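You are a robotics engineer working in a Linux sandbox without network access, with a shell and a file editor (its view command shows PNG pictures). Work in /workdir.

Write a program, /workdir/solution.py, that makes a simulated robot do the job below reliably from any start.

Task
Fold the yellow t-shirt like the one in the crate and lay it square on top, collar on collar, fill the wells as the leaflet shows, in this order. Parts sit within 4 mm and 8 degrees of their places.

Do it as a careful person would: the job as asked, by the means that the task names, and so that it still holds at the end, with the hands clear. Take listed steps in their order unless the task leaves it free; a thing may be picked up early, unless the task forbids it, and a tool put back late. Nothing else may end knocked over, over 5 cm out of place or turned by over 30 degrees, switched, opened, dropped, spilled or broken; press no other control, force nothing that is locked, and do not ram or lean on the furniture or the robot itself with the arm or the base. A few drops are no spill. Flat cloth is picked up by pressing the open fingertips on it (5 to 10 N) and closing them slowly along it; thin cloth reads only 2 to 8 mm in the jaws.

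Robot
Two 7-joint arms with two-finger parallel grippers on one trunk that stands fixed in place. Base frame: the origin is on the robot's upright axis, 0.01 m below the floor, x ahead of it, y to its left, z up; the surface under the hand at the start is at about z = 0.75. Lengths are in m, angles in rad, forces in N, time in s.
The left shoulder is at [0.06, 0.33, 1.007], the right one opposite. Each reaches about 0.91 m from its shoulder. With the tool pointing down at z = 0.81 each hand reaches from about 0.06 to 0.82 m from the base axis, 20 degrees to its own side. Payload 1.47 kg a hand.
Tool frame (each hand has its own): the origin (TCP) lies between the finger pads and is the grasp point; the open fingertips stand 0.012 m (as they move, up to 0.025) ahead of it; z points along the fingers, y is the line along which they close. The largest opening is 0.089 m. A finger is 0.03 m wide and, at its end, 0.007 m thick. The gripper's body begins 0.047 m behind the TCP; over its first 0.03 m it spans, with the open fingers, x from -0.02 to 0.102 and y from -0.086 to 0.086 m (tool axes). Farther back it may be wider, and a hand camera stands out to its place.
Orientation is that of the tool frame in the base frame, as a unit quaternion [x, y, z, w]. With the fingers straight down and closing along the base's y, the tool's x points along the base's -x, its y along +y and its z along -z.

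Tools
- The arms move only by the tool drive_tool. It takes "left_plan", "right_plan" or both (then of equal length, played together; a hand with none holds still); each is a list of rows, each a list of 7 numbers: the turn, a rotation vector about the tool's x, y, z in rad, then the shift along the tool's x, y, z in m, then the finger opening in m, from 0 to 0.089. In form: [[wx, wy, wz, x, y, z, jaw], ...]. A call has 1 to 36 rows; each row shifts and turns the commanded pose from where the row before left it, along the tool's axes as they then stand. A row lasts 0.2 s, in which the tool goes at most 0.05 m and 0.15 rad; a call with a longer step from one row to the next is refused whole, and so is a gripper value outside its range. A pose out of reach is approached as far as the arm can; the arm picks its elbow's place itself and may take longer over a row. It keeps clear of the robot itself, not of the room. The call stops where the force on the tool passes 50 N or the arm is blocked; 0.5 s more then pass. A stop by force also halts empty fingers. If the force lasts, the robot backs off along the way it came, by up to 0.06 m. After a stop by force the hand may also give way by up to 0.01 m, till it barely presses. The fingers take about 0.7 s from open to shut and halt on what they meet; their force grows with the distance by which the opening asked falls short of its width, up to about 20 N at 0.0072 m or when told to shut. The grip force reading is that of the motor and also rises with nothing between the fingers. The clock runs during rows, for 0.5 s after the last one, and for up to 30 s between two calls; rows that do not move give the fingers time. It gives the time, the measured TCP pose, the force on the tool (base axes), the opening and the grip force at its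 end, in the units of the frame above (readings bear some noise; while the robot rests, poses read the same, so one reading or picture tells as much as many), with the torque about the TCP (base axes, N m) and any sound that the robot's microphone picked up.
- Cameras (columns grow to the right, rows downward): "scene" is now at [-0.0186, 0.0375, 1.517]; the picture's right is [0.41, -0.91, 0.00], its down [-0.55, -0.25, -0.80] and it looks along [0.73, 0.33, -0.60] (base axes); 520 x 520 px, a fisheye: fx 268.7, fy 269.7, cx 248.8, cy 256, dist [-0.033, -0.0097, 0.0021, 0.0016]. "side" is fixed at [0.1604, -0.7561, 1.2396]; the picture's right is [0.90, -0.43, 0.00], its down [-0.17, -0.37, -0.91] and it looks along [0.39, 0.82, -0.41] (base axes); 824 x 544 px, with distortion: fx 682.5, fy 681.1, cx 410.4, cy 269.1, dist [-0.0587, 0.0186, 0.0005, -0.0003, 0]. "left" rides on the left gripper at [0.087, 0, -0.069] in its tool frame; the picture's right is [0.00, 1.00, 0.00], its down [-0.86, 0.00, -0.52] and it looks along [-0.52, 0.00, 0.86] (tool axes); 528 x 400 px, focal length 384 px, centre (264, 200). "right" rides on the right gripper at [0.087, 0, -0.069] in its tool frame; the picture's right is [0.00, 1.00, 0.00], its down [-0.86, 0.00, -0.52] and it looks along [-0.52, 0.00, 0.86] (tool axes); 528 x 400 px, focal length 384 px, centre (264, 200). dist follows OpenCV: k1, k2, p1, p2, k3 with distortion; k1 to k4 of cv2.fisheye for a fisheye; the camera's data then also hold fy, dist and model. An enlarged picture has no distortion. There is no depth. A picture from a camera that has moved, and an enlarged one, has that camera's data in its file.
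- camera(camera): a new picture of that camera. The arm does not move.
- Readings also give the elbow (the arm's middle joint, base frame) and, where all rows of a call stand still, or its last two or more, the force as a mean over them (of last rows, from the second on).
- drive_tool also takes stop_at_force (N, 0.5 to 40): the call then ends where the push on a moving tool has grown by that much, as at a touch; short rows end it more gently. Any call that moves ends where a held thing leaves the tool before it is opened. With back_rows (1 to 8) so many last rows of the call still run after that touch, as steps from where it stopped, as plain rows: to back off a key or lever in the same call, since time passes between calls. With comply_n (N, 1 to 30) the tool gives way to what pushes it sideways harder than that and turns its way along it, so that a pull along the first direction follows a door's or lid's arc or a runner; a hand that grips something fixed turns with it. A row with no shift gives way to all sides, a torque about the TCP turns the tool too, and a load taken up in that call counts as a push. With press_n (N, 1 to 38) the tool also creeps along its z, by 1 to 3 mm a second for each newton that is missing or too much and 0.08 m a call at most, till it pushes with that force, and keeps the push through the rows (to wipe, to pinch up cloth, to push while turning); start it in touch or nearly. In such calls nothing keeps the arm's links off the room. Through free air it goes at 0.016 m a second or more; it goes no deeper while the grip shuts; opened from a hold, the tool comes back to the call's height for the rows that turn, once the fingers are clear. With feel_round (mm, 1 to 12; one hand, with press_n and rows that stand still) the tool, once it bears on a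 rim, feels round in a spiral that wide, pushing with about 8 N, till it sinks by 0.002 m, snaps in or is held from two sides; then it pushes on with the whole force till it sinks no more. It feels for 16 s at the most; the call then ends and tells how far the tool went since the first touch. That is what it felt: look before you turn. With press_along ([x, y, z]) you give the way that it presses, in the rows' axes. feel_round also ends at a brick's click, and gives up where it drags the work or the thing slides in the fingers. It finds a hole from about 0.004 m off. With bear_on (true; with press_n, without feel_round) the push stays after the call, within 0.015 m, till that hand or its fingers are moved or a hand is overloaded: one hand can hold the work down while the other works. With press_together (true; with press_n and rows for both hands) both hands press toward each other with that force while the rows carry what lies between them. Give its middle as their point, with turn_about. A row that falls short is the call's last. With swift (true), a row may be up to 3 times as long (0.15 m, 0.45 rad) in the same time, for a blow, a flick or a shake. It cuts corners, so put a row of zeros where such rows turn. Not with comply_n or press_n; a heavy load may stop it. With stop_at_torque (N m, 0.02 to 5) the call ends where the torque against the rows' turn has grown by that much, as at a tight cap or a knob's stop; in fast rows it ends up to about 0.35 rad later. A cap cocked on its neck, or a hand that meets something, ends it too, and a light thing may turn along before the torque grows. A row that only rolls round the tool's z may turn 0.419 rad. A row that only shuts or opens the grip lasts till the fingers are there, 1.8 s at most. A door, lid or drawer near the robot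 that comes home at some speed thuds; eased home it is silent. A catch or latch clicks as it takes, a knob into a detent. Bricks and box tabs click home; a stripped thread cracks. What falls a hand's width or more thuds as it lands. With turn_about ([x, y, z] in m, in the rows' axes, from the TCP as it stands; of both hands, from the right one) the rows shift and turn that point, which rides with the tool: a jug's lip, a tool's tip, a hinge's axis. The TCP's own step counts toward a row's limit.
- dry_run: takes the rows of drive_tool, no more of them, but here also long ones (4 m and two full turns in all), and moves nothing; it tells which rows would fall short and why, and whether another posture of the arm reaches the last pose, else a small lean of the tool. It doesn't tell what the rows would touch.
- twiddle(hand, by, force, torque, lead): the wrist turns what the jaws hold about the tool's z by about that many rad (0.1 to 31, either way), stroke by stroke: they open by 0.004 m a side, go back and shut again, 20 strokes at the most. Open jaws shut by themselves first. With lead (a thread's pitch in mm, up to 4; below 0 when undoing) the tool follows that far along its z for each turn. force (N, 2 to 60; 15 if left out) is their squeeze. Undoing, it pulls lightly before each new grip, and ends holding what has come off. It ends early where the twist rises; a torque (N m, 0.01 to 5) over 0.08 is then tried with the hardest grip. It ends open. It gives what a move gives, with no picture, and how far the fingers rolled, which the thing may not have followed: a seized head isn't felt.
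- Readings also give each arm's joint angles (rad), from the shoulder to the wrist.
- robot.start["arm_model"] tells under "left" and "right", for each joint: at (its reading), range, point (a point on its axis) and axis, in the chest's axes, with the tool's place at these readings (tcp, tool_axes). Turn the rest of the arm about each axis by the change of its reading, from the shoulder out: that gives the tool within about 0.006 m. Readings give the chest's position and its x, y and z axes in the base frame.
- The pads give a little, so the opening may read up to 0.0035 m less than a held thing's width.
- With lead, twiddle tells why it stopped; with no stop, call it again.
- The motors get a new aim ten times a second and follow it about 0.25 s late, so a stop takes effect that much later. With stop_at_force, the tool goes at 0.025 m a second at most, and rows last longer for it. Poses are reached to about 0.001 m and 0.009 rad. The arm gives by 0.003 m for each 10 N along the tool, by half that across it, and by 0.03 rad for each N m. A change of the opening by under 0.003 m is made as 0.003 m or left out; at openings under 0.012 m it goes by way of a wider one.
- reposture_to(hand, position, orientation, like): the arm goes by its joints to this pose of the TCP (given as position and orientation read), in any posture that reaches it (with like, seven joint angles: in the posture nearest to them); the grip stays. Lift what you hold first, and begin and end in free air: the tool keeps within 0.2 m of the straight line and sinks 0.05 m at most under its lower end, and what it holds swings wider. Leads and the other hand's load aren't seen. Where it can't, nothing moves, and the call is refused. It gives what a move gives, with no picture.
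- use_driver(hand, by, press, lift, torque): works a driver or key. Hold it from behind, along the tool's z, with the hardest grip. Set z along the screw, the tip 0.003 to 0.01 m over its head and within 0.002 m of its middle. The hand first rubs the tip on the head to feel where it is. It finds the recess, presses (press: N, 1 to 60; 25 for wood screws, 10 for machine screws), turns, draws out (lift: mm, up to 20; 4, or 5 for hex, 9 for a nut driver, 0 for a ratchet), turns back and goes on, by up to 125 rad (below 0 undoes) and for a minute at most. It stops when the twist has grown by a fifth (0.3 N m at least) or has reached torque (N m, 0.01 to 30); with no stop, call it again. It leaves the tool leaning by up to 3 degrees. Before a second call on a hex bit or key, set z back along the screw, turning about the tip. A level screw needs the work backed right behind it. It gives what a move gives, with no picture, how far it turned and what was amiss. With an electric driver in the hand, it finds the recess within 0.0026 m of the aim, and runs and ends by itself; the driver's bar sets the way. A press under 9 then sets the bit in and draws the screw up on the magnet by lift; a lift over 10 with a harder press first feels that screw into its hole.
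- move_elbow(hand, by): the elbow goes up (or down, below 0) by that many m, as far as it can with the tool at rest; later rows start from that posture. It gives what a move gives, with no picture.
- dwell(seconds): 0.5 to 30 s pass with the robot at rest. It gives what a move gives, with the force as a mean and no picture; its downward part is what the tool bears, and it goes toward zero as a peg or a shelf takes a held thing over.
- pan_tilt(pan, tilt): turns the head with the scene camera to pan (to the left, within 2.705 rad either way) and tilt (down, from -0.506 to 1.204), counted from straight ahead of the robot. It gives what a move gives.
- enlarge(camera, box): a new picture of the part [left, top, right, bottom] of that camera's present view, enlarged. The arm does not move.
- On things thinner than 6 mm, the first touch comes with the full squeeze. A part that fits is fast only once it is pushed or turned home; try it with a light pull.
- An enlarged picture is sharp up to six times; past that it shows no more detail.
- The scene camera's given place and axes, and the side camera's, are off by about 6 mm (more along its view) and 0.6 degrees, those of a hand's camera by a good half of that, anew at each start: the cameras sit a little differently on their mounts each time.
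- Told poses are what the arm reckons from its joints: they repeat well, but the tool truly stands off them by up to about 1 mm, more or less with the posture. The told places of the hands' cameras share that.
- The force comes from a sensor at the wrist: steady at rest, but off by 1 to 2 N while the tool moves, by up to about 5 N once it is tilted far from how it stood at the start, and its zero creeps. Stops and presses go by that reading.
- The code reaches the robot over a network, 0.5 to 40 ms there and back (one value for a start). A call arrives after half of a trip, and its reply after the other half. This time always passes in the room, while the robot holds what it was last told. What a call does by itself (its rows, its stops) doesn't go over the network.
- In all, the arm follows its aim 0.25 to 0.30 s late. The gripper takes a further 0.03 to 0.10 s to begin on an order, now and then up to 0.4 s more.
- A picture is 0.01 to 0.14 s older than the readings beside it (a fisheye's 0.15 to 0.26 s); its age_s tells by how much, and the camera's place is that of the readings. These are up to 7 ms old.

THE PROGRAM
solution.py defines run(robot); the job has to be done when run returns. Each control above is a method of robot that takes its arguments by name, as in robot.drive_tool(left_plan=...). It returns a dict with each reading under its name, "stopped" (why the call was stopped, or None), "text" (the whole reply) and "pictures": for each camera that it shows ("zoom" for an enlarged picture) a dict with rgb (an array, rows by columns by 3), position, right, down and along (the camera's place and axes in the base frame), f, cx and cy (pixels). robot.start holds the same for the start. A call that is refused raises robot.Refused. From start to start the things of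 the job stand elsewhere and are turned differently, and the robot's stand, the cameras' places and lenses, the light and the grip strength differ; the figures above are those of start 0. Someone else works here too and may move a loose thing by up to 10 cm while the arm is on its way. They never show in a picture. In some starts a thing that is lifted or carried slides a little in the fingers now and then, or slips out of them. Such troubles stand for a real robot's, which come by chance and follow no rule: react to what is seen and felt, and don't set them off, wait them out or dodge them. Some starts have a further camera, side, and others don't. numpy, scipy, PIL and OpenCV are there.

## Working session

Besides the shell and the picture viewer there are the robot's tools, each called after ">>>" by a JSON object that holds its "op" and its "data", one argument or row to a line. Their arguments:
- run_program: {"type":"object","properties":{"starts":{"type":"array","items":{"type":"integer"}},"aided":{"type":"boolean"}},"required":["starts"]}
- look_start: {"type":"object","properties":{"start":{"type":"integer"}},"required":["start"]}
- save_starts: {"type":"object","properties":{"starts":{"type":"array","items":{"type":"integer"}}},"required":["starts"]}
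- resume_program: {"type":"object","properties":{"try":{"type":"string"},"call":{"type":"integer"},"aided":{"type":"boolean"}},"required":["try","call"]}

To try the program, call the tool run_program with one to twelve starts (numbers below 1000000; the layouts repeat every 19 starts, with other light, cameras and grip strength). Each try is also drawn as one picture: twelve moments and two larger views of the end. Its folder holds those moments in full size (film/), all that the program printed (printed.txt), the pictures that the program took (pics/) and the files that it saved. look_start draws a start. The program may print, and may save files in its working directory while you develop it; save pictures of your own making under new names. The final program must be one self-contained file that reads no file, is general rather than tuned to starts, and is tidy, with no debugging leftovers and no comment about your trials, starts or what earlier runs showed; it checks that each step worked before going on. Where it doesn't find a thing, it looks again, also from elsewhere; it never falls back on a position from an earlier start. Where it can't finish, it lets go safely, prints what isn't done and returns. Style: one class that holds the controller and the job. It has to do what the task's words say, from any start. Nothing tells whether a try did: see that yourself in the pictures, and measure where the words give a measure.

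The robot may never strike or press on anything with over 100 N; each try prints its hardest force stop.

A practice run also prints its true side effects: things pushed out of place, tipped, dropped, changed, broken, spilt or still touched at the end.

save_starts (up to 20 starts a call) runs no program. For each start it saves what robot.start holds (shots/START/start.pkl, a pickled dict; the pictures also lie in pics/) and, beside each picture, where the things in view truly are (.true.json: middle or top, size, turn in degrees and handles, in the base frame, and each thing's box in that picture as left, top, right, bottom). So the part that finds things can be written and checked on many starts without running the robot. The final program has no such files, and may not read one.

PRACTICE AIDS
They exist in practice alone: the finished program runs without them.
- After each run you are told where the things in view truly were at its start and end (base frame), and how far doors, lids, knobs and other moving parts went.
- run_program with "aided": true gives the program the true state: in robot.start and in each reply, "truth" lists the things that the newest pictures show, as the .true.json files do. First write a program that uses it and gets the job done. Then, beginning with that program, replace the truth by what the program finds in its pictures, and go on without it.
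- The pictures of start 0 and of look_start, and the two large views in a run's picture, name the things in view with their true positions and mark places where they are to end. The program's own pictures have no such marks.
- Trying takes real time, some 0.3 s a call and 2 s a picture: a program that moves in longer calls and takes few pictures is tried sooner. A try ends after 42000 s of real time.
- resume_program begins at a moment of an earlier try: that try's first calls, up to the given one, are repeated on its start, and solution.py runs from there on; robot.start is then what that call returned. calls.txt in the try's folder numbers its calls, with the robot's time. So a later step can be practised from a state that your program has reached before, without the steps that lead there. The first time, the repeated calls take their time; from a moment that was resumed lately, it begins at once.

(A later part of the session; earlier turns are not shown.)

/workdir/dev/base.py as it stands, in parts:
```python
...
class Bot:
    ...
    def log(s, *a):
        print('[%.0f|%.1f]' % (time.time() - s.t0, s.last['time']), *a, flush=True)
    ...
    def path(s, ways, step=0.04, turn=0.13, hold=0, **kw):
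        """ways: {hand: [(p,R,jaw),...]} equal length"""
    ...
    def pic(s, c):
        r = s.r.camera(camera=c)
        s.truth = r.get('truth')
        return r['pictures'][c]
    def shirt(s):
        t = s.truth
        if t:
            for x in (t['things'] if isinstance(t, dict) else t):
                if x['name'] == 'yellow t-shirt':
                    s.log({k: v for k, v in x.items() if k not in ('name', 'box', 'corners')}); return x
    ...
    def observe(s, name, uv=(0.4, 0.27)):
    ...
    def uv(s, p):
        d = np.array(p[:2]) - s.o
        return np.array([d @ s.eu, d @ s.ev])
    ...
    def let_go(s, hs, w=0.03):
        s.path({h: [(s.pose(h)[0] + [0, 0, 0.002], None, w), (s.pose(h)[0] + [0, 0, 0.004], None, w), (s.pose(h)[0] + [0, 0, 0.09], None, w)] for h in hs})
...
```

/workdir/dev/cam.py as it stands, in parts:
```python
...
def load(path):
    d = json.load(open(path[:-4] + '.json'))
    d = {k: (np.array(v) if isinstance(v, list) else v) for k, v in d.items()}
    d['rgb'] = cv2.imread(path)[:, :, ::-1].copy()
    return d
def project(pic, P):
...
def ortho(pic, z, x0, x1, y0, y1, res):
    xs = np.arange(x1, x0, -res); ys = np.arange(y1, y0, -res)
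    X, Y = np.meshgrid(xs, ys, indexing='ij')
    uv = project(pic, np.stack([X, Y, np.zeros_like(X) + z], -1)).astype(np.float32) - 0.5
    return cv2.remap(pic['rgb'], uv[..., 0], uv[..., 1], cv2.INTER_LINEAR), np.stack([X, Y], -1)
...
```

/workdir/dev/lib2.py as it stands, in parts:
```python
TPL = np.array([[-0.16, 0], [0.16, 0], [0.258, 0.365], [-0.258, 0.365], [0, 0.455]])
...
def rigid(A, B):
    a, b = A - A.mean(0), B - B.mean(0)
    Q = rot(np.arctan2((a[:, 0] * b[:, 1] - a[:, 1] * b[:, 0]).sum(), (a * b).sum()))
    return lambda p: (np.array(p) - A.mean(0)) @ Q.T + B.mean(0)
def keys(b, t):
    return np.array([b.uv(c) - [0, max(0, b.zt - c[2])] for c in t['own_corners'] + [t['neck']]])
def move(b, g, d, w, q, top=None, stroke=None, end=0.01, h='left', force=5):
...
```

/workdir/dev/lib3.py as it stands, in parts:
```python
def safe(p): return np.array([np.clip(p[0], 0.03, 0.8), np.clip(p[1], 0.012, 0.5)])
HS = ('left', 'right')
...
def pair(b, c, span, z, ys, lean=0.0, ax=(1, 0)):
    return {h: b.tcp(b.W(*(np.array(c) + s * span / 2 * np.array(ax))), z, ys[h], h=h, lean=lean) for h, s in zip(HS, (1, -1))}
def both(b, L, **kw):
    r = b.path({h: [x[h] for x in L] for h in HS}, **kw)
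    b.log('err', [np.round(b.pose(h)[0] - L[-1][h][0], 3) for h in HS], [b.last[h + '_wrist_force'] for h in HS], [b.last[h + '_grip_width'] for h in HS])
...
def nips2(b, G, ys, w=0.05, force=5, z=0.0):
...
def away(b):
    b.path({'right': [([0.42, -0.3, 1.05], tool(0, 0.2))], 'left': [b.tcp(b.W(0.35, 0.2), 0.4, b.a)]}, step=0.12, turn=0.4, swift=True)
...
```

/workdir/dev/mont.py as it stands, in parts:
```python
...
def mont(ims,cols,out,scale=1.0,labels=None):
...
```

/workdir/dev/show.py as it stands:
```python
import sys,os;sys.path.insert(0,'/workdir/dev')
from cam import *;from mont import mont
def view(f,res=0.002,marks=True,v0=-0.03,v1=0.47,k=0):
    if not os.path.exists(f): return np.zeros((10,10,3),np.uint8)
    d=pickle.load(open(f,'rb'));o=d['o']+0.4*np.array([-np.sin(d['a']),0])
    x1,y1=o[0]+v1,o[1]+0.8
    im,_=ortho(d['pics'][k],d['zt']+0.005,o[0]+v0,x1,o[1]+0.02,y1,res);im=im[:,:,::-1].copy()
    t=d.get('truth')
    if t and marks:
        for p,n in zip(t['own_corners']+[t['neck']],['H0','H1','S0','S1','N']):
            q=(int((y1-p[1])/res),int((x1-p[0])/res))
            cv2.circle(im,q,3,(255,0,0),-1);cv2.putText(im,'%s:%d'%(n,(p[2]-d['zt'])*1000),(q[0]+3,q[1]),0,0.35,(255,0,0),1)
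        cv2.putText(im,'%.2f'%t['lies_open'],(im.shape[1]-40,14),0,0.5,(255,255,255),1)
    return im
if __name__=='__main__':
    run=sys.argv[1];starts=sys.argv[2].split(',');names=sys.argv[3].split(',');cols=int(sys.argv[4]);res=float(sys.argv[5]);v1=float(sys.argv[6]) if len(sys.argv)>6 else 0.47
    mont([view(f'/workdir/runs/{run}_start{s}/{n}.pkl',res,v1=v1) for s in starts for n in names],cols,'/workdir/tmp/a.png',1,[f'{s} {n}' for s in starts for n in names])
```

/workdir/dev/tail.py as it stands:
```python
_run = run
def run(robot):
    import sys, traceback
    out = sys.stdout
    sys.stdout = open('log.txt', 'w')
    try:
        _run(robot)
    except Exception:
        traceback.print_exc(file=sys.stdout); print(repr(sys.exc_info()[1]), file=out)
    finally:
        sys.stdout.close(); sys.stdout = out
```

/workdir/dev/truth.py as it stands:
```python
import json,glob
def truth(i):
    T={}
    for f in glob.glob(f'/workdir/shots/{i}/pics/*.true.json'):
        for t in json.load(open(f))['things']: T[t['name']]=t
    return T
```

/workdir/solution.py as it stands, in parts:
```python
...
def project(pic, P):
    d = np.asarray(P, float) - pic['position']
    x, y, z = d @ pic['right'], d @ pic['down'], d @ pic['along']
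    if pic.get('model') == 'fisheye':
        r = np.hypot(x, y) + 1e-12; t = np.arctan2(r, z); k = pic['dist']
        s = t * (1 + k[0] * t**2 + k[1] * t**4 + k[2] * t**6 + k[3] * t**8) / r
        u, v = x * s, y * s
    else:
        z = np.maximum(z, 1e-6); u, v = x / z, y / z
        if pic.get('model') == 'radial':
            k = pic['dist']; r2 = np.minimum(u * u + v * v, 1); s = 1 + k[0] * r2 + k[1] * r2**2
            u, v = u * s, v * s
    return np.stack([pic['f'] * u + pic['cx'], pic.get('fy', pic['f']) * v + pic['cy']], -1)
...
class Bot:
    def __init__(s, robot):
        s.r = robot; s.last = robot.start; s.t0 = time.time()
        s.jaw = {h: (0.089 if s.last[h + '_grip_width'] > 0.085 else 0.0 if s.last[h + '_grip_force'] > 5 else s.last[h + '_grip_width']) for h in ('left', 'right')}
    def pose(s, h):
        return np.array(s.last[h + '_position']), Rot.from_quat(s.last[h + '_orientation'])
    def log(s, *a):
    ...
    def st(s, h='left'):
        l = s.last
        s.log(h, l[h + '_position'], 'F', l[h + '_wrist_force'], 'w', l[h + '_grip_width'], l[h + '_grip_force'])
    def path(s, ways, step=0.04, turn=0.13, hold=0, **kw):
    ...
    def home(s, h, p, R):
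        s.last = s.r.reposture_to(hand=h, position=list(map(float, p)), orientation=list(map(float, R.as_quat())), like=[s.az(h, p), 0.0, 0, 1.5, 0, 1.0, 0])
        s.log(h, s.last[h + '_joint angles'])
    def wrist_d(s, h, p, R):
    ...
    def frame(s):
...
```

View /workdir/tmp/a.png

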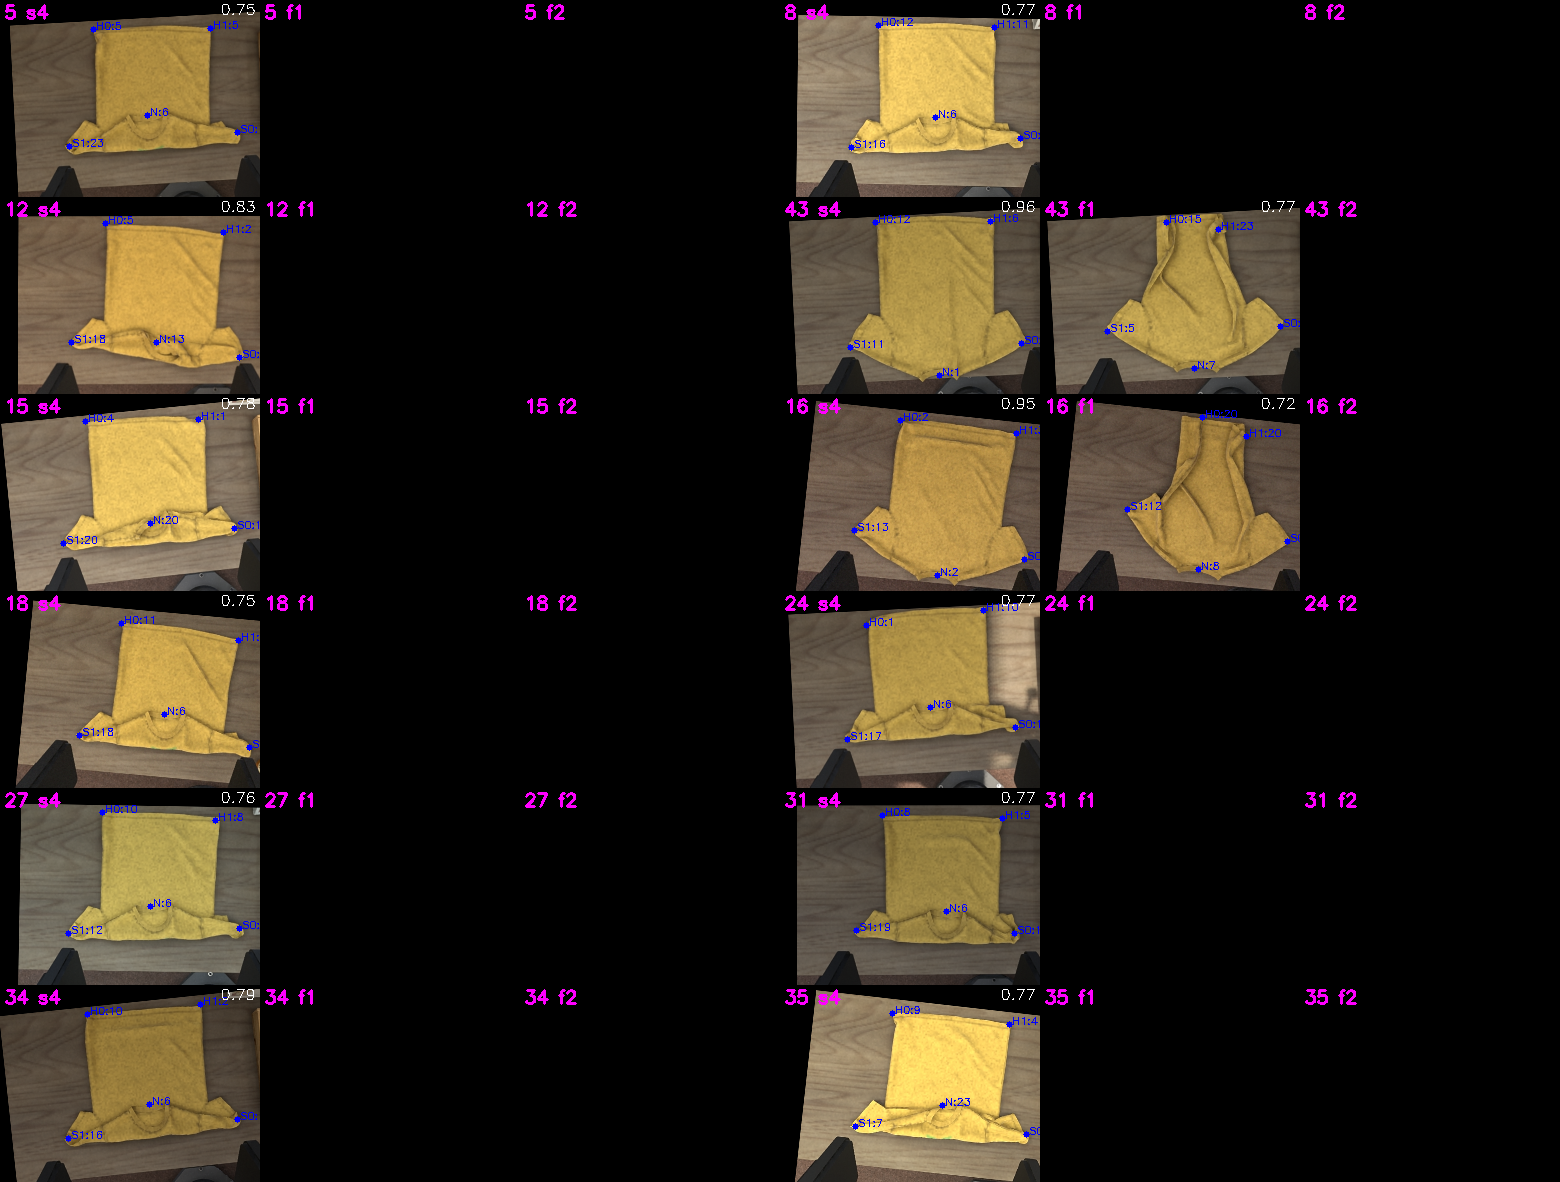

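```bash
cd /workdir && for s in 5 8 43 15 24 31 34; do echo $s; grep ' right \[' runs/014_start$s/log.txt | sed -n 4,6p | cut -d' ' -f3-10 | tr '\n' ' '; echo; done; grep -A3 "nips {'left': (array" runs/014_start43/log.txt | sed -n 6,22p | cut -c1-110; python3 - <<'E'
import sys;sys.path.insert(0,'dev')
from show import *
import glob
ims=[]
for s in (5,43,24,31):
    f=sorted(glob.glob(f'/workdir/runs/014_start{s}/pics/*scene.png'))[-1]; ims.append(cv2.imread(f)[100:420,80:440])
mont(ims,4,'/workdir/tmp/a.png',1,['5','43','24','31'])
E
```

```text
5
[0.4641, 0.2065, 0.8954] F [0.2, -0.1, 0.1] w [0.4639, 0.2066, 0.8955] F [0.0, -0.1, 0.1] w [0.3363, 0.2156, 0.8952] F [0.5, 0.0, -0.1] w 
8
[0.4216, 0.0563, 1.0097] F [-0.1, -0.2, 0.3] w [0.4216, 0.0563, 1.0097] F [-0.1, -0.2, 0.2] w [0.4216, 0.0563, 1.0097] F [-0.1, -0.2, 0.2] w 
43
[0.426, 0.2143, 0.7606] F [-0.1, -0.6, 2.0] w [0.4245, 0.2135, 0.7608] F [0.0, 0.0, 2.4] w [0.3373, 0.2085, 0.7595] F [-0.2, -0.2, 0.0] w 
15
[0.4915, 0.328, 0.7884] F [-0.3, -0.1, 0.4] w [0.4915, 0.3276, 0.788] F [-0.2, -0.1, 0.4] w [0.4904, 0.3268, 0.7886] F [0.0, -0.4, 0.5] w 
24
[0.498, 0.2047, 0.8966] F [0.2, -0.7, 0.3] w [0.4981, 0.2047, 0.8968] F [0.2, -0.7, 0.3] w [0.4271, 0.2109, 0.8958] F [-0.1, -0.2, 0.7] w 
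31
[0.5195, 0.3423, 0.8308] F [0.6, -0.5, -0.5] w [0.5184, 0.3417, 0.8305] F [0.6, -0.4, -0.9] w [0.5173, 0.3404, 0.8311] F [0.9, -0.6, -0.7] w 
34
[0.5175, 0.3172, 0.8346] F [0.1, 0.3, 0.2] w [0.517, 0.3157, 0.8343] F [0.1, 0.4, 0.2] w [0.5147, 0.3151, 0.8343] F [0.3, 0.3, 0.3] w 
[652|102.1] nips {'left': (array([0.149, 0.406]), array([0.03, 0.45]))}
[661|107.3] left [0.8021, 0.0561, 0.7713] F [-0.1, 0.1, 0.9] w 0.0505 0.8
[669|108.8] left [0.8015, 0.0573, 0.7723] F [0.1, 0.9, 2.7] w 0.0033 23.4
[681|110.6] left [0.8007, 0.1756, 0.7842] F [-0.3, 0.8, 0.7] w 0.0033 23.1
[690|113.0] nips {'left': (array([0.072, 0.121]), array([0.03, 0.  ]))}
[701|117.9] left [0.5314, -0.0347, 0.7671] F [0.1, 0.0, 1.0] w 0.0502 0.8
[709|119.4] left [0.5317, -0.034, 0.7683] F [-0.3, 1.0, 3.4] w 0.0 18.7
[715|121.0] nips {'left': (array([0.477, 0.412]), array([0.03, 0.15]))}
[721|126.2] left [0.7981, 0.3856, 0.769] F [-0.4, -0.2, 0.4] w 0.0502 0.7
[730|127.8] left [0.7979, 0.3849, 0.7706] F [-0.1, -1.0, 2.5] w 0.0023 22.8
[744|130.1] left [0.7998, 0.2832, 0.781] F [-0.2, -0.1, 0.0] w 0.0023 22.2
[751|131.7] nips {'left': (array([0.57 , 0.137]), array([0.03, 0.  ]))}
[762|135.9] left [0.521, 0.4641, 0.7667] F [-0.3, -0.2, 1.4] w 0.0505 0.2
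[772|137.4] left [0.5206, 0.4639, 0.768] F [0.2, -0.6, 2.2] w 0.0 18.8
[784|147.1] {'centre': [0.649, 0.227, 0.747], 'top_z': 0.776, 'own_corners': [[0.877, 0.309, 0.757], [0.854, 0
```

View /workdir/tmp/a.png

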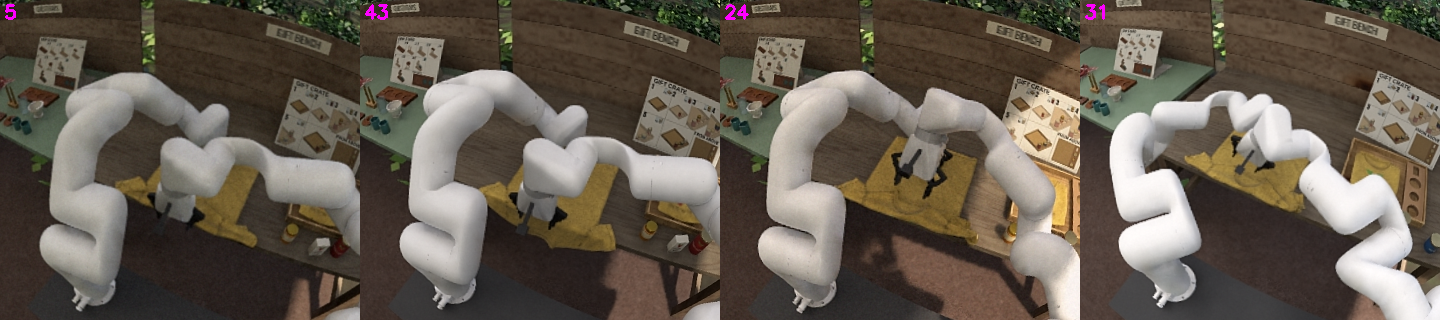

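```bash
cd /workdir
sed -n 50,66p runs/014_start43/calls.txt | tr '\n' ';'
cat > dev/e13.py <<'E'
def setup(robot, src):
    b = Bot(robot); d = pickle.load(open('/workdir/runs/%s/s1.pkl' % src, 'rb'))
    b.o, b.a, b.zt = d['o'], d['a'], d['zt']; b.ev = np.array([np.cos(b.a), np.sin(b.a)]); b.eu = np.array([-b.ev[1], b.ev[0]])
    return b
def run(robot):
    b = setup(robot, '014_start43'); uc = 0.33
    b.pic('left'); C = keys(b, b.shirt()); f = rigid(TPL, C)
    up = f([0, 1]) - f([0, 0]); ex = f([1, 0]) - f([0, 0]); b.log(np.round((C - f([0, 0])) @ np.array([ex, up]).T, 3))
    def side(sgn, x):
        move(b, safe(f([sgn * (x[0] - 0.004), x[1]])), f([-sgn, 0]) - f([0, 0]), 0.05, safe(f([sgn * (0.222 - x[0]), x[1]])), None, None, end=0.014)
    for sgn in (1, -1):
        side(sgn, (0.167, 0.07)); side(sgn, (0.245, 0.34))
    C = keys(b, b.observe('f1', (uc, 0.25)))
    y3 = dict(left=b.a + 1.57, right=b.a - 1.57)
    Q = (b.P - f([0, 0])) @ np.array([ex, up]).T; x = 0.088; Q[:, 0] -= (x0 := (C[4] - f([0, 0])) @ ex)
    yt = np.mean([Q[abs(Q[:, 0] - s * x) < 0.005, 1].max() for s in (1, -1)]) - 0.012
    nips2(b, dict(left=safe(f([x0 - x, yt])), right=safe(f([x0 + x, yt]))), y3, 0.06)
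    c = f([x0, yt]); c1 = c + [-0.06, -0.17]; top = 0.11; D = 0.44
    both(b, [pair(b, c, 2 * x, 0.03, y3, ax=-ex), pair(b, c1, 2 * x, 0.04, y3)]); b.pic('scene')
    both(b, [pair(b, c1 + [0.02 * s, D * s], 2 * x, z, y3) for s, z in [(0.08, 0.7 * top), (0.3, top), (0.5, top)]], step=0.04); b.pic('scene')
    both(b, [pair(b, c1 + [0.02 * s, D * s], 2 * x, z, y3) for s, z in [(0.75, top), (0.93, 0.06), (1, 0.02)]], step=0.04)
    b.pic('scene'); b.let_go(HS); away(b)
    b.observe('f2', (uc, 0.25))
E
cat dev/cam.py dev/base.py dev/lib2.py dev/lib3.py dev/e13.py dev/tail.py > solution.py; python3 -c "import solution"
```

```text
50 87.2 s drive_tool;51 87.2 s camera;52 89.0 s drive_tool;53 91.6 s drive_tool;54 92.5 s drive_tool;55 94.8 s drive_tool;56 97.2 s drive_tool;57 97.2 s camera;58 98.5 s drive_tool;59 98.6 s camera;60 100.0 s drive_tool;61 100.1 s camera;62 102.1 s drive_tool;63 102.1 s camera;64 106.0 s drive_tool;65 107.3 s drive_tool;66 108.8 s drive_tool;
```

>>> {"op": "resume_program", "data": {
  "try": "014_start43",
  "call": 63,
  "aided": true
}}

```text
start 43: the program ran to its end; ended at 178 s after 50 calls; force stops 0; side effects: none; picture: runs/015_start43/film.png
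truly, at the start (base frame, m): yellow t-shirt middle [0.538, 0.395, 0.768], its own corners (two of the hem, then the upper outer ends) [[0.483, 0.374, 0.747], [0.511, 0.419, 0.743], [0.547, 0.361, 0.743], [0.542, 0.541, 0.749]], the middle of its top edge [0.58, 0.431, 0.743], 21% lying open; coffee tin middle [0.506, -0.328, 0.789], turned 65.0 degrees; honey jar middle [0.484, -0.128, 0.774], turned -164.0 degrees; nut tin middle [0.595, -0.529, 0.77], turned 84.0 degrees; soap carton middle [0.477, -0.244, 0.777], turned -68.0 degrees; gift crate middle [0.713, -0.282, 0.76], turned -87.0 degrees; folded yellow t-shirt middle [0.708, -0.233, 0.76], turned -88.0 degrees
truly, at the end (base frame, m): yellow t-shirt middle [0.641, 0.188, 0.754], its own corners (two of the hem, then the upper outer ends) [[0.705, 0.222, 0.751], [0.696, 0.165, 0.75], [0.654, 0.225, 0.767], [0.646, 0.165, 0.747]], the middle of its top edge [0.782, 0.215, 0.743], 31% lying open; coffee tin middle [0.506, -0.328, 0.789], turned 65.0 degrees; honey jar middle [0.484, -0.128, 0.774], turned -164.0 degrees; nut tin middle [0.595, -0.529, 0.77], turned 84.0 degrees; soap carton middle [0.477, -0.244, 0.777], turned -68.0 degrees; folded yellow t-shirt middle [0.708, -0.233, 0.76], turned -88.0 degrees; gift crate middle [0.713, -0.282, 0.76], turned -87.0 degrees
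```

```bash
cd /workdir && sed -n 2,6p runs/015_start43/log.txt; grep 'err' runs/015_start43/log.txt | cut -c1-200; python3 - <<'E'
import sys;sys.path.insert(0,'dev')
from show import *
import glob
ims=[view(f'/workdir/runs/015_start43/{n}.pkl',0.0014,v1=0.53)[:,160:520] for n in ('f1','f2')]
for f in sorted(glob.glob(f'/workdir/runs/015_start43/pics/*scene.png'))[-3:]: ims.append(cv2.resize(cv2.imread(f)[190:390,170:350],None,fx=2,fy=2))
mont(ims,5,'/workdir/tmp/a.png',0.85,['f1','f2','','',''])
E
```

```text
[0|102.1] [[-0.175 -0.007]
 [ 0.172 -0.002]
 [ 0.256  0.369]
 [-0.259  0.366]
 [ 0.006  0.458]]
[249|163.0] err [array([-0.002,  0.001, -0.001]), array([-0.   , -0.001, -0.002])] [[-0.1, -0.6, -0.2], [0.0, 0.5, -0.3]] [0.004, 0.0056]
[273|165.3] err [array([ 0.001,  0.001, -0.   ]), array([ 0.,  0., -0.])] [[-0.5, -0.4, -0.2], [-0.1, 0.4, -0.3]] [0.004, 0.0056]
[301|167.7] err [array([-0.001,  0.   , -0.   ]), array([-0.   , -0.001,  0.   ])] [[-0.8, -0.9, 0.4], [-0.5, 2.3, -0.7]] [0.004, 0.0056]
```

View /workdir/tmp/a.png

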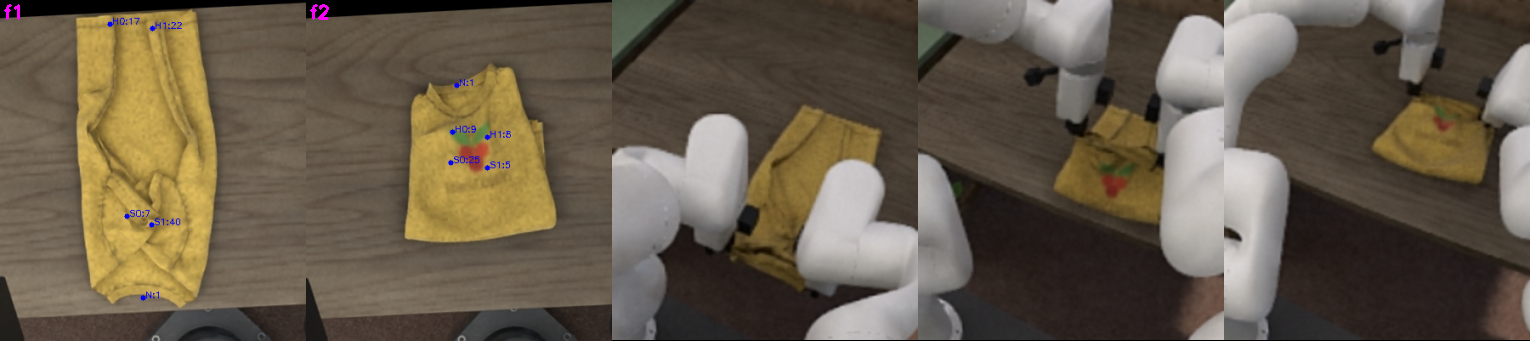

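```bash
cd /workdir
ls runs/002_start4/pics runs/003_start2/pics runs/004_start2/pics | head -40 | tr '\n' ' '; python3 - <<'E'
import sys;sys.path.insert(0,'dev')
from show import *
from truth import truth
ims=[];lab=[]
for s in range(19):
    T=truth(s)
    if 'gift crate' not in T: continue
    d=pickle.load(open(f'shots/{s}/start.pkl','rb')); c=T['gift crate']['centre']
    for cam in ('right','left'):
        p=d['pictures'][cam]; uv=project(p,np.array(c))
        if abs(uv[0]-264)<130 and abs(uv[1]-200)<130:
            ims.append(ortho(p,c[2]+0.008,c[0]-0.19,c[0]+0.19,c[1]-0.22,c[1]+0.22,0.001)[0][...,::-1].copy());lab.append(f'{s}{cam}')
for s in (5,16):
    d=pickle.load(open(f'runs/012_start{s}/c1.pkl','rb'));ims.append(d['pics'][0]['rgb'][...,::-1].copy());lab.append('c1')
print(lab);mont(ims[-3:],3,'tmp/a.png',1,lab[-3:])
E
```

```text
runs/002_start4/pics: 000_left.json 000_left.png 000_right.json 000_right.png 000_scene.json 000_scene.png 000_side.json 000_side.png  runs/003_start2/pics: 000_left.json 000_left.png 000_right.json 000_right.png 000_scene.json 000_scene.png 000_side.json 000_side.png 002_left.json 002_left.png 003_right.json 003_right.png 004_zoom.json 004_zoom.png 005_zoom.json 005_zoom.png 008_right.json 008_right.png 015_side.json 015_side.png 017_side.json 017_side.png 019_side.json 019_side.png 022_scene.json 022_scene.png 026_right.json 026_right.png  ['3right', '4left', '5right', '7right', '8right', '10right', '11right', '13right', '14right', '15right', '16right', '18right', 'c1', 'c1']
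```

View /workdir/tmp/a.png

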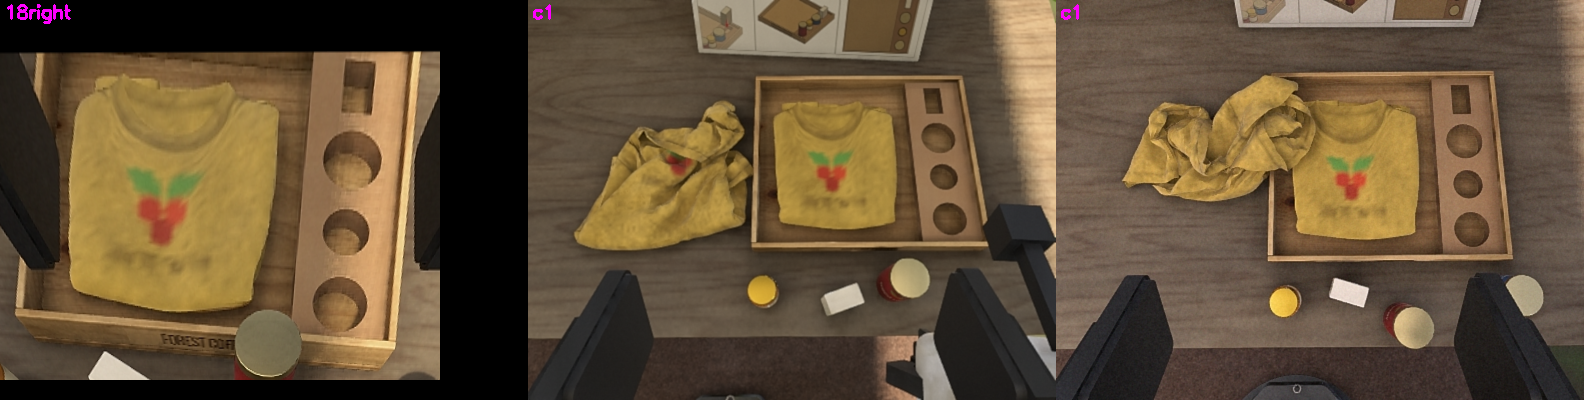

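```bash
cd /workdir && tail -11 runs/015_start43/log.txt | cut -c1-260; python3 - <<'E'
import sys;sys.path.insert(0,'dev')
from show import *
from truth import truth
d=pickle.load(open('runs/015_start43/f2.pkl','rb'));print(d['o'],d['a'])
for s in range(19):
    T=truth(s or 19)
    if 'gift crate' not in T: print(s,{k:v['centre'][:2] for k,v in T.items()});continue
    c=T['gift crate'];a=np.radians(c['yaw']+90);ev=np.array([np.cos(a),np.sin(a)]);eu=np.array([-ev[1],ev[0]]);o=np.array(c['centre'][:2])+.185*eu-.29*ev
    f=lambda p:'%4d,%3d'%(100*(np.array(p[:2])-o)@eu,100*(np.array(p[:2])-o)@ev)
    print('%2d'%s,'%4d'%np.degrees(a),*[f(T[k]['centre']) if k in T else '   -   -' for k in ('yellow t-shirt','coffee tin','honey jar','nut tin','soap carton')],'L',f([.06,.33]),'R',f([.06,-.33]))
E
```

```text
[158|140.6] left [0.5352, 0.1956, 0.7772] F [-0.5, 0.2, 0.1] w 0.0017 22.7
[176|150.4] {'centre': [0.647, 0.23, 0.749], 'top_z': 0.785, 'own_corners': [[0.883, 0.282, 0.759], [0.876, 0.212, 0.764], [0.566, 0.254, 0.749], [0.552, 0.214, 0.782]], 'lies_open': 0.54, 'neck': [0.432, 0.227, 0.743]}
[177|150.4] nips {'left': array([0.42533435, 0.06234714]), 'right': array([0.24939765, 0.05762748])} {'left': np.float64(1.62235987755983), 'right': np.float64(-1.51764012244017)}
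[207|159.1] left [0.4531, 0.3155, 0.7671] F [-0.9, 0.1, 1.7] w 0.0604 0.1
[207|159.1] right [0.4581, 0.14, 0.7675] F [-0.7, 0.1, 1.3] w 0.0604 0.2
[229|161.1] left [0.4542, 0.315, 0.7706] F [0.0, -1.1, 4.5] w 0.004 22.8
[229|161.1] right [0.4577, 0.1408, 0.771] F [0.5, 0.9, 3.5] w 0.0059 15.1
[249|163.0] err [array([-0.002,  0.001, -0.001]), array([-0.   , -0.001, -0.002])] [[-0.1, -0.6, -0.2], [0.0, 0.5, -0.3]] [0.004, 0.0056]
[273|165.3] err [array([ 0.001,  0.001, -0.   ]), array([ 0.,  0., -0.])] [[-0.5, -0.4, -0.2], [-0.1, 0.4, -0.3]] [0.004, 0.0056]
[301|167.7] err [array([-0.001,  0.   , -0.   ]), array([-0.   , -0.001,  0.   ])] [[-0.8, -0.9, 0.4], [-0.5, 2.3, -0.7]] [0.004, 0.0056]
[327|177.8] {'centre': [0.641, 0.188, 0.754], 'top_z': 0.787, 'own_corners': [[0.705, 0.222, 0.751], [0.696, 0.165, 0.75], [0.654, 0.225, 0.767], [0.646, 0.165, 0.747]], 'lies_open': 0.31, 'neck': [0.782, 0.215, 0.743]}
[ 0.41371528 -0.11243096] 0.05235987755982989
 0    5   47, 24  -25,  5    6, 10  -35,  7  -49, 17 L   23,-29 R  -41,-34
 1    5   39, 23  -29,  7   11, 17  -43,  4  -20,  9 L    0,-29 R  -66,-35
 2    1   44, 14  -26,  7    3,  7  -37,  7  -10,  6 L   33,-39 R  -32,-40
 3   -1   45, 26  -24,  7    4,  6  -45, 14   -8,  7 L   36,-42 R  -29,-41
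 4   40   44, 19  -47, 16    4, 15  -26,  6    0,  6 L    5,-21 R  -45,-63
 5    3   50, 15  -22,  8   -1,  6  -42, 15  -13,  5 L   46,-33 R  -19,-36
 6   -2   51, 20  -23,  6   10, 17  -43,  8  -14,  8 L   56,-44 R   -9,-42
 7    2   44, 26  -29,  5    8, 12  -44,  7  -21,  7 L   37,-34 R  -28,-37
 8   -1   44, 24   -1,  8  -29,  5  -43,  7   -9,  8 L   33,-36 R  -32,-35
9 {'yellow t-shirt': [0.637, 0.626], 'coffee tin': [0.424, -0.133], 'honey jar': [0.449, 0.153], 'nut tin': [0.531, -0.368], 'soap carton': [0.481, 0.053], 'folded yellow t-shirt': [0.679, -0.022]}
10    3   38, 19    7, 11   -4,  3  -43,  7  -13,  8 L   40,-34 R  -25,-38
11   -4   45, 24  -26,  3    4,  8  -35,  4   -6,  7 L   33,-39 R  -32,-34
12    0   40, 15  -25,  8  -14,  9  -42,  7   -6,  9 L   30,-39 R  -35,-39
13   -5   40, 24  -17,  9   -5,  5  -31,  4    4,  6 L   36,-36 R  -28,-30
14   -2   38, 18  -26,  5   15, 12  -43, 15  -14,  5 L   31,-37 R  -33,-35
15    6   47, 24  -24,  5   -5,  7  -39,  5  -13,  9 L   38,-34 R  -27,-41
16   -6   50, 24  -20,  4   -2,  7  -37,  8  -12,  8 L   33,-42 R  -32,-35
17 {'yellow t-shirt': [0.63, 0.654], 'coffee tin': [0.498, -0.072], 'honey jar': [0.585, 0.289], 'nut tin': [0.47, 0.091], 'soap carton': [0.568, -0.242]}
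18   -5   45, 24  -24,  8    1,  6  -42,  8  -12,  6 L   34,-44 R  -30,-39
```

```bash
cd /workdir && mkdir -p src
cat > src/00_head.py <<'E'
"""Pack a gift crate: fold a t-shirt onto the one in the crate, then stand four parts in their wells."""
import cv2
import numpy as np
from scipy.optimize import least_squares, minimize
from scipy.spatial.transform import Rotation

HANDS = ('left', 'right')
UP = np.array([0.0, 0.0, 1.0])
WIDE = 0.089                                # largest opening of the jaws
LENS = np.array([0.087, 0.0, -0.069])       # hand camera in the tool frame
LENS_TILT = 0.543                           # lean of the tool at which its camera looks straight down
WRIST_REACH = 0.632                         # usable distance from shoulder to wrist
E
cat > src/05_util.py <<'E'


def unit(v):
    v = np.asarray(v, float)
    return v / max(np.linalg.norm(v), 1e-9)


def norm(v):
    return np.linalg.norm(v, axis=-1)


def heading(v):
    return float(np.arctan2(v[1], v[0]))


def ray(angle):
    return np.stack([np.cos(angle), np.sin(angle)], -1)


def wrap(angle, period=2 * np.pi):
    return (angle + period / 2) % period - period / 2


def at(xy, z):
    """Points of the plane, set at height z."""
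    xy = np.asarray(xy, float)
    return np.concatenate([xy, np.broadcast_to(np.asarray(z, float)[..., None], xy.shape[:-1] + (1,))], -1)


def outward(frame, points):
    """Points given in a plane frame (x, y, turn), in the frame around it."""
    c, s = ray(frame[2])
    return np.asarray(points, float) @ np.array([[c, s], [-s, c]]) + frame[:2]


def inward(frame, points):
    c, s = ray(frame[2])
    return (np.asarray(points, float) - frame[:2]) @ np.array([[c, -s], [s, c]])


def tilt(lean, toward):
    """The turn that swings something pointing down toward the given heading."""
    return Rotation.from_rotvec(lean * np.array([np.sin(toward), -np.cos(toward), 0.0]))


def tool(yaw, lean=0.0, toward=None):
    """Fingers down with the camera side toward yaw, then leaning toward yaw or another heading."""
    return tilt(lean, yaw if toward is None else toward) * Rotation.from_euler('xz', [np.pi, yaw])
E
cat > src/10_motion.py <<'E'


class Packer:
    """Controller and job. Once the bench is found, x runs from its front edge to the back,
    y from the crate's left wall to the left and z from its top upward."""

    def __init__(self, robot):
        self.robot = robot
        self.last = robot.start
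        self.origin = np.array([0.0, 0.0, 0.745])
        self.axes = Rotation.identity()
        self.jaw = {h: WIDE for h in HANDS}
        self.holding = set()
        self.mount = {h: np.zeros(6) for h in HANDS}
        self.crate = None
        self.pile = None
        self.parts = {}
        self.done = []

    # ------------------------------------------------------------------ moving

    def local(self, point):
        return self.axes.inv().apply(np.asarray(point, float) - self.origin)

    def pose(self, h):
        return self.local(self.last[h + '_position']), self.axes.inv() * Rotation.from_quat(self.last[h + '_orientation'])

    def width(self, h):
        return self.last[h + '_grip_width']

    def load(self, h):
        return self.last[h + '_wrist_force'][2]

    def shoulder(self, h):
        return self.local([0.06, 0.33 if h == 'left' else -0.33, 1.007])

    def bearing(self, h, point):
        return heading(np.asarray(point)[:2] - self.shoulder(h)[:2])

    def distance(self, h, point):
        return float(norm(np.asarray(point)[:2] - self.shoulder(h)[:2]))

    def stretch(self, h, p, R):
        """How far the wrist is from the shoulder with the tool at this pose."""
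        z = R.apply(UP)
        v = p - 0.247 * z - self.shoulder(h)
        return float(np.hypot(v @ z, norm(v - (v @ z) * z) - 0.076))

    @staticmethod
    def tip(jaw):
        """How far the fingertips stand ahead of the TCP at this opening."""
        return np.sqrt(0.055 ** 2 - (jaw / 2 - 0.009) ** 2) - 0.030

    def fingertips(self, h):
        p, R = self.pose(h)
        return p + R.apply(UP * self.tip(self.jaw[h]))

    def tips_at(self, xy, z, R, jaw):
        """The way point that has the fingertips over xy, their lowest corner at height z."""
        low = abs(R.apply([0.015, 0, 0])[2]) + abs(R.apply([0, jaw / 2 + 0.004, 0])[2])
        return at(xy, z + low) - R.apply(UP * self.tip(jaw)), R, jaw

    def over(self, h, xy, z, yaw, jaw=0.0, lean=0.0):
        """Like tips_at, with the tool leaning away from the shoulder as much as the reach asks for."""
        for lean in np.arange(lean, 1.7, 0.03):
            way = self.tips_at(xy, z, tool(yaw, lean, self.bearing(h, xy)), jaw)
            if self.stretch(h, *way[:2]) < WRIST_REACH - 0.006 or lean > 1.0 + 2.5 * z:
                break
        return way

    def yaw(self, h):
        """Heading of the tool's camera side, counted so that it lies within the wrist's turn."""
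        p, R = self.pose(h)
        return self.yaw_of(h, p, R)

    def yaw_of(self, h, p, R):
        q = R.as_quat()
        return self.bearing(h, p) + wrap(2 * np.arctan2(q[1], q[0]) - self.bearing(h, p))

    def rows(self, ways, step, turn):
        """Rows of drive_tool that lead through way points (position, orientation, opening)."""
        now = {h: (*self.pose(h), self.jaw[h]) for h in ways}
        rows = {h: [] for h in ways}
        for goals in zip(*ways.values()):
            goals = dict(zip(ways, goals))
            spin = {h: (now[h][1].inv() * goals[h][1]).as_rotvec() for h in ways}
            n = int(max(max(norm(goals[h][0] - now[h][0]) / step, norm(spin[h]) / turn) for h in ways)) + 1
            for h in ways:
                (p, R, jaw), (q, _, opening) = now[h], goals[h]
                for i in range(n):
                    shift = (R * Rotation.from_rotvec(spin[h] * i / n)).inv().apply((q - p) / n)
                    gap = np.clip(jaw + (opening - jaw) * (i + 1) / n, 0, WIDE)
                    rows[h].append([float(x) for x in (*spin[h] / n, *shift, gap)])
            now = goals
        return rows

    def move(self, ways, step=0.048, rest=0, **options):
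        """Drive through way points, {hand: [way, ...]}. Tells whether a stop that was asked for ended it.
        Raises RuntimeError where something held is lost or the arm is stopped by anything else."""
        swift = step > 0.05
        if swift:
            options['swift'] = True
        rows = self.rows(ways, step, 0.4 if swift else 0.148)
        for h in ways:
            rows[h] += [[0.0] * 6 + rows[h][-1][6:]] * rest
        for first in range(0, len(rows[h]), 36):
            plans = {h + '_plan': rows[h][first:first + 36] for h in ways}
            self.last = self.robot.drive_tool(**plans, **options)
            self.jaw.update({h: plans[h + '_plan'][-1][6] for h in ways})
            why = self.last['stopped']
            if not why:
                continue
            if 'left the tool' in why and not self.holding & set(ways):
                return self.move({h: w[-1:] for h, w in ways.items()}, step, rest, **options)
            if 'asked' in why:
                return True
            raise RuntimeError(why)
        return False

    def go(self, h, *ways, **options):
        return self.move({h: list(ways)}, **options)

    def shifted(self, h, by, jaw=None):
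        p, R = self.pose(h)
        return p + by, R, self.jaw[h] if jaw is None else jaw

    def arrived(self, h, way, within=0.004):
        p, R = self.pose(h)
        return norm(p - way[0]) < within and (R.inv() * way[1]).magnitude() < 0.06

    def reposture(self, h, way):
        """Go to a pose by the joints, ending with the elbow up and the wrist near the middle of its turn."""
        p = self.axes.apply(way[0]) + self.origin
        swing = heading(p[:2] - self.axes.apply(self.shoulder(h))[:2] - self.origin[:2])
        swing *= self.robot.start.get('arm_model', {}).get(h, {}).get('axis', [UP if h == 'right' else -UP])[0][2]
        self.last = self.robot.reposture_to(hand=h, position=p.tolist(), like=[float(swing), 0, 0, 1.5, 0, 1.0, 0],
                                            orientation=(self.axes * way[1]).as_quat().tolist())

    def travel(self, goals, clear=0.17, step=0.13):
        """Take hands through free air to {hand: way}: up to a clear height, across, and down."""
        ways = {}
        for h, (q, S, jaw) in goals.items():
            p, R = self.pose(h)
            a, b = self.yaw(h), self.yaw_of(h, q, S)
            leans = [(X * tool(y).inv()).as_rotvec() for X, y in ((R, a), (S, b))]
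            p, top = at(p[:2], max(p[2], clear)), at(q[:2], max(q[2], clear))
            middle = Rotation.from_rotvec(np.mean(leans, 0)) * tool((a + b) / 2)
            ways[h] = [(p, R, self.jaw[h]), ((p + top) / 2, middle, jaw), (top, S, jaw), (q, S, jaw)]
        keep = [any(self.pose(h)[0][2] < clear - 0.005 for h in goals), True, True,
                any(goal[0][2] < clear for goal in goals.values())]
        self.move({h: [w for w, k in zip(ways[h], keep) if k] for h in goals}, step)
        for h, goal in goals.items():
            if not self.arrived(h, goal, 0.008):
                self.go(h, self.shifted(h, UP * max(0.0, clear + 0.05 - self.pose(h)[0][2])))
                self.reposture(h, (at(goal[0][:2], max(goal[0][2], clear + 0.05)), goal[1]))
                self.go(h, goal)

    def rest_pose(self, h):
        side = 1 if h == 'left' else -1
        out = side * 0.5 - self.axes.as_rotvec()[2]
        return at(self.shoulder(h)[:2] + 0.36 * ray(out), 0.33), tool(out, 0.2), WIDE

    def park(self, *hands):
        self.travel({h: self.rest_pose(h) for h in hands})

    # ------------------------------------------------------------------ pictures

    def picture(self, h):
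        """A picture of a hand's camera, with what is needed to project into it."""
        shot = self.robot.camera(camera=h)['pictures'][h]
        return dict(hand=h, rgb=np.ascontiguousarray(shot['rgb']), f=shot['f'], position=np.array(shot['position']),
                    centre=np.array([shot['cx'], shot['cy']]) - 0.5,
                    axes=np.array([shot['right'], shot['down'], shot['along']]).T)

    def camera(self, shot):
        """Place and axes of a picture's camera, corrected for how it sits on its mount."""
        mount = self.mount[shot['hand']]
        axes = self.axes.inv().as_matrix() @ shot['axes'] @ Rotation.from_rotvec(mount[3:]).as_matrix()
        return self.local(shot['position'] + shot['axes'] @ mount[:3]), axes

    def project(self, shot, points):
        eye, axes = self.camera(shot)
        v = (points - eye) @ axes
        return (shot['f'] * v[..., :2] / np.maximum(v[..., 2:], 1e-3) + shot['centre']).astype(np.float32)

    def sight(self, shot, pixels):
        """The camera's place and the directions in which it sees these pixels."""
        eye, axes = self.camera(shot)
        v = at((pixels - shot['centre']) / shot['f'], 1.0) @ axes.T
        return eye, v / norm(v)[..., None]

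    @staticmethod
    def unhidden(shot):
        """1 where the open fingers do not cover the picture."""
        seen = np.ones(shot['rgb'].shape[:2], np.float32)
        finger = np.array([[1.2, 0.8], [1.2, 0.6], [0.60, 0.10], [0.38, 0.10], [0.30, 0.34], [0.36, 0.8]])
        for side in (1, -1):
            cv2.fillPoly(seen, [(finger * [side, 1] * shot['f'] + shot['centre']).astype(np.int32)], 0)
        return seen

    def sample(self, shot, image, points):
        """What an image made from this picture holds at a 2-D array of points."""
        return cv2.remap(image, self.project(shot, points), None, cv2.INTER_LINEAR)

    def view_pose(self, h, xy, distance, yaw, slant=0.0):
        """The pose that looks at xy from as nearly overhead as the arm allows."""
        for slant in np.arange(slant, 1.2, 0.02):
            swing = tilt(slant, self.bearing(h, xy))
            R = swing * tool(yaw, LENS_TILT)
            p = at(xy, 0.0) + swing.apply(UP * distance) - R.apply(LENS)
            if self.stretch(h, p, R) < WRIST_REACH - 0.015:
                break
        return p, R, WIDE

    def look(self, h, xy, distance, yaw=None, slant=0.0):
        way = self.view_pose(h, xy, distance, self.bearing(h, xy) if yaw is None else yaw, slant)
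        self.travel({h: way})
        self.go(h, way)
        return self.picture(h)
E
cat > dev/d1.py <<'E'

def run(robot):
    import pickle
    b = Packer(robot); D = {}; T = {}
    pic = b.picture
    def picture(h):
        for t in robot.camera(camera=h).get('truth') or []: T[t['name']] = t
        return pic(h)
    b.picture = picture
    for h in HANDS:
        b.reposture(h, b.rest_pose(h)); print(b.last[h + '_joint angles'])
    D['scan'] = []
    for h, A in (('left', (1.15, 0.3, -0.55)), ('right', (-0.3, 0.45))):
        for a in A: D['scan'].append(b.look(h, b.shoulder(h)[:2] + 0.58 * ray(a), 0.64, slant=0.27))
        b.park(h)
    b.picture = pic
    c = T['gift crate']; F = np.array([*c['centre'][:2], np.radians(c['yaw'] + 90)])
    for h in HANDS:
        t = outward(F, [-0.15, -0.08] if h == 'right' else [-0.15, 0.25]); s = b.shoulder(h)[:2]; t = s + unit(t - s) * min(norm(t - s), 0.62); a = b.bearing(h, t)
        D[h] = [b.look(h, t, d, a + y, s) for d, y, s in ((0.5, 0, 0.1), (0.45, 1.3, 0.2), (0.42, 0, 0.55), (0.45, -1.3, 0.2))]
        if (b.distance('right', outward(F, [0.11, -0.135])) < 0.87) == (h == 'right'):
            D['wells'] = [b.look(h, outward(F, [0, -0.135]), 0.36)]
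        b.park(h)
    D['truth'] = T; pickle.dump(D, open('d.pkl', 'wb'))
    r = robot.dry_run(left_plan=[[0, 0, 0, 0.9, 0, 0, 0.05]]); print({k: v for k, v in r.items()})
    r = robot.dry_run(left_plan=[[0, 0, 0, 0.01, 0, 0, 0.05]]); print({k: v for k, v in r.items()})
E
cat src/00_head.py src/05_util.py src/10_motion.py dev/d1.py dev/tail.py > solution.py; python3 -c "import solution"; cat shots/*/pics/*left.json | grep -o '"f": [0-9.]*' | sort | uniq -c | head -30 | tr '\n' ' '
```

```text
     20 "f": 384.1 
```

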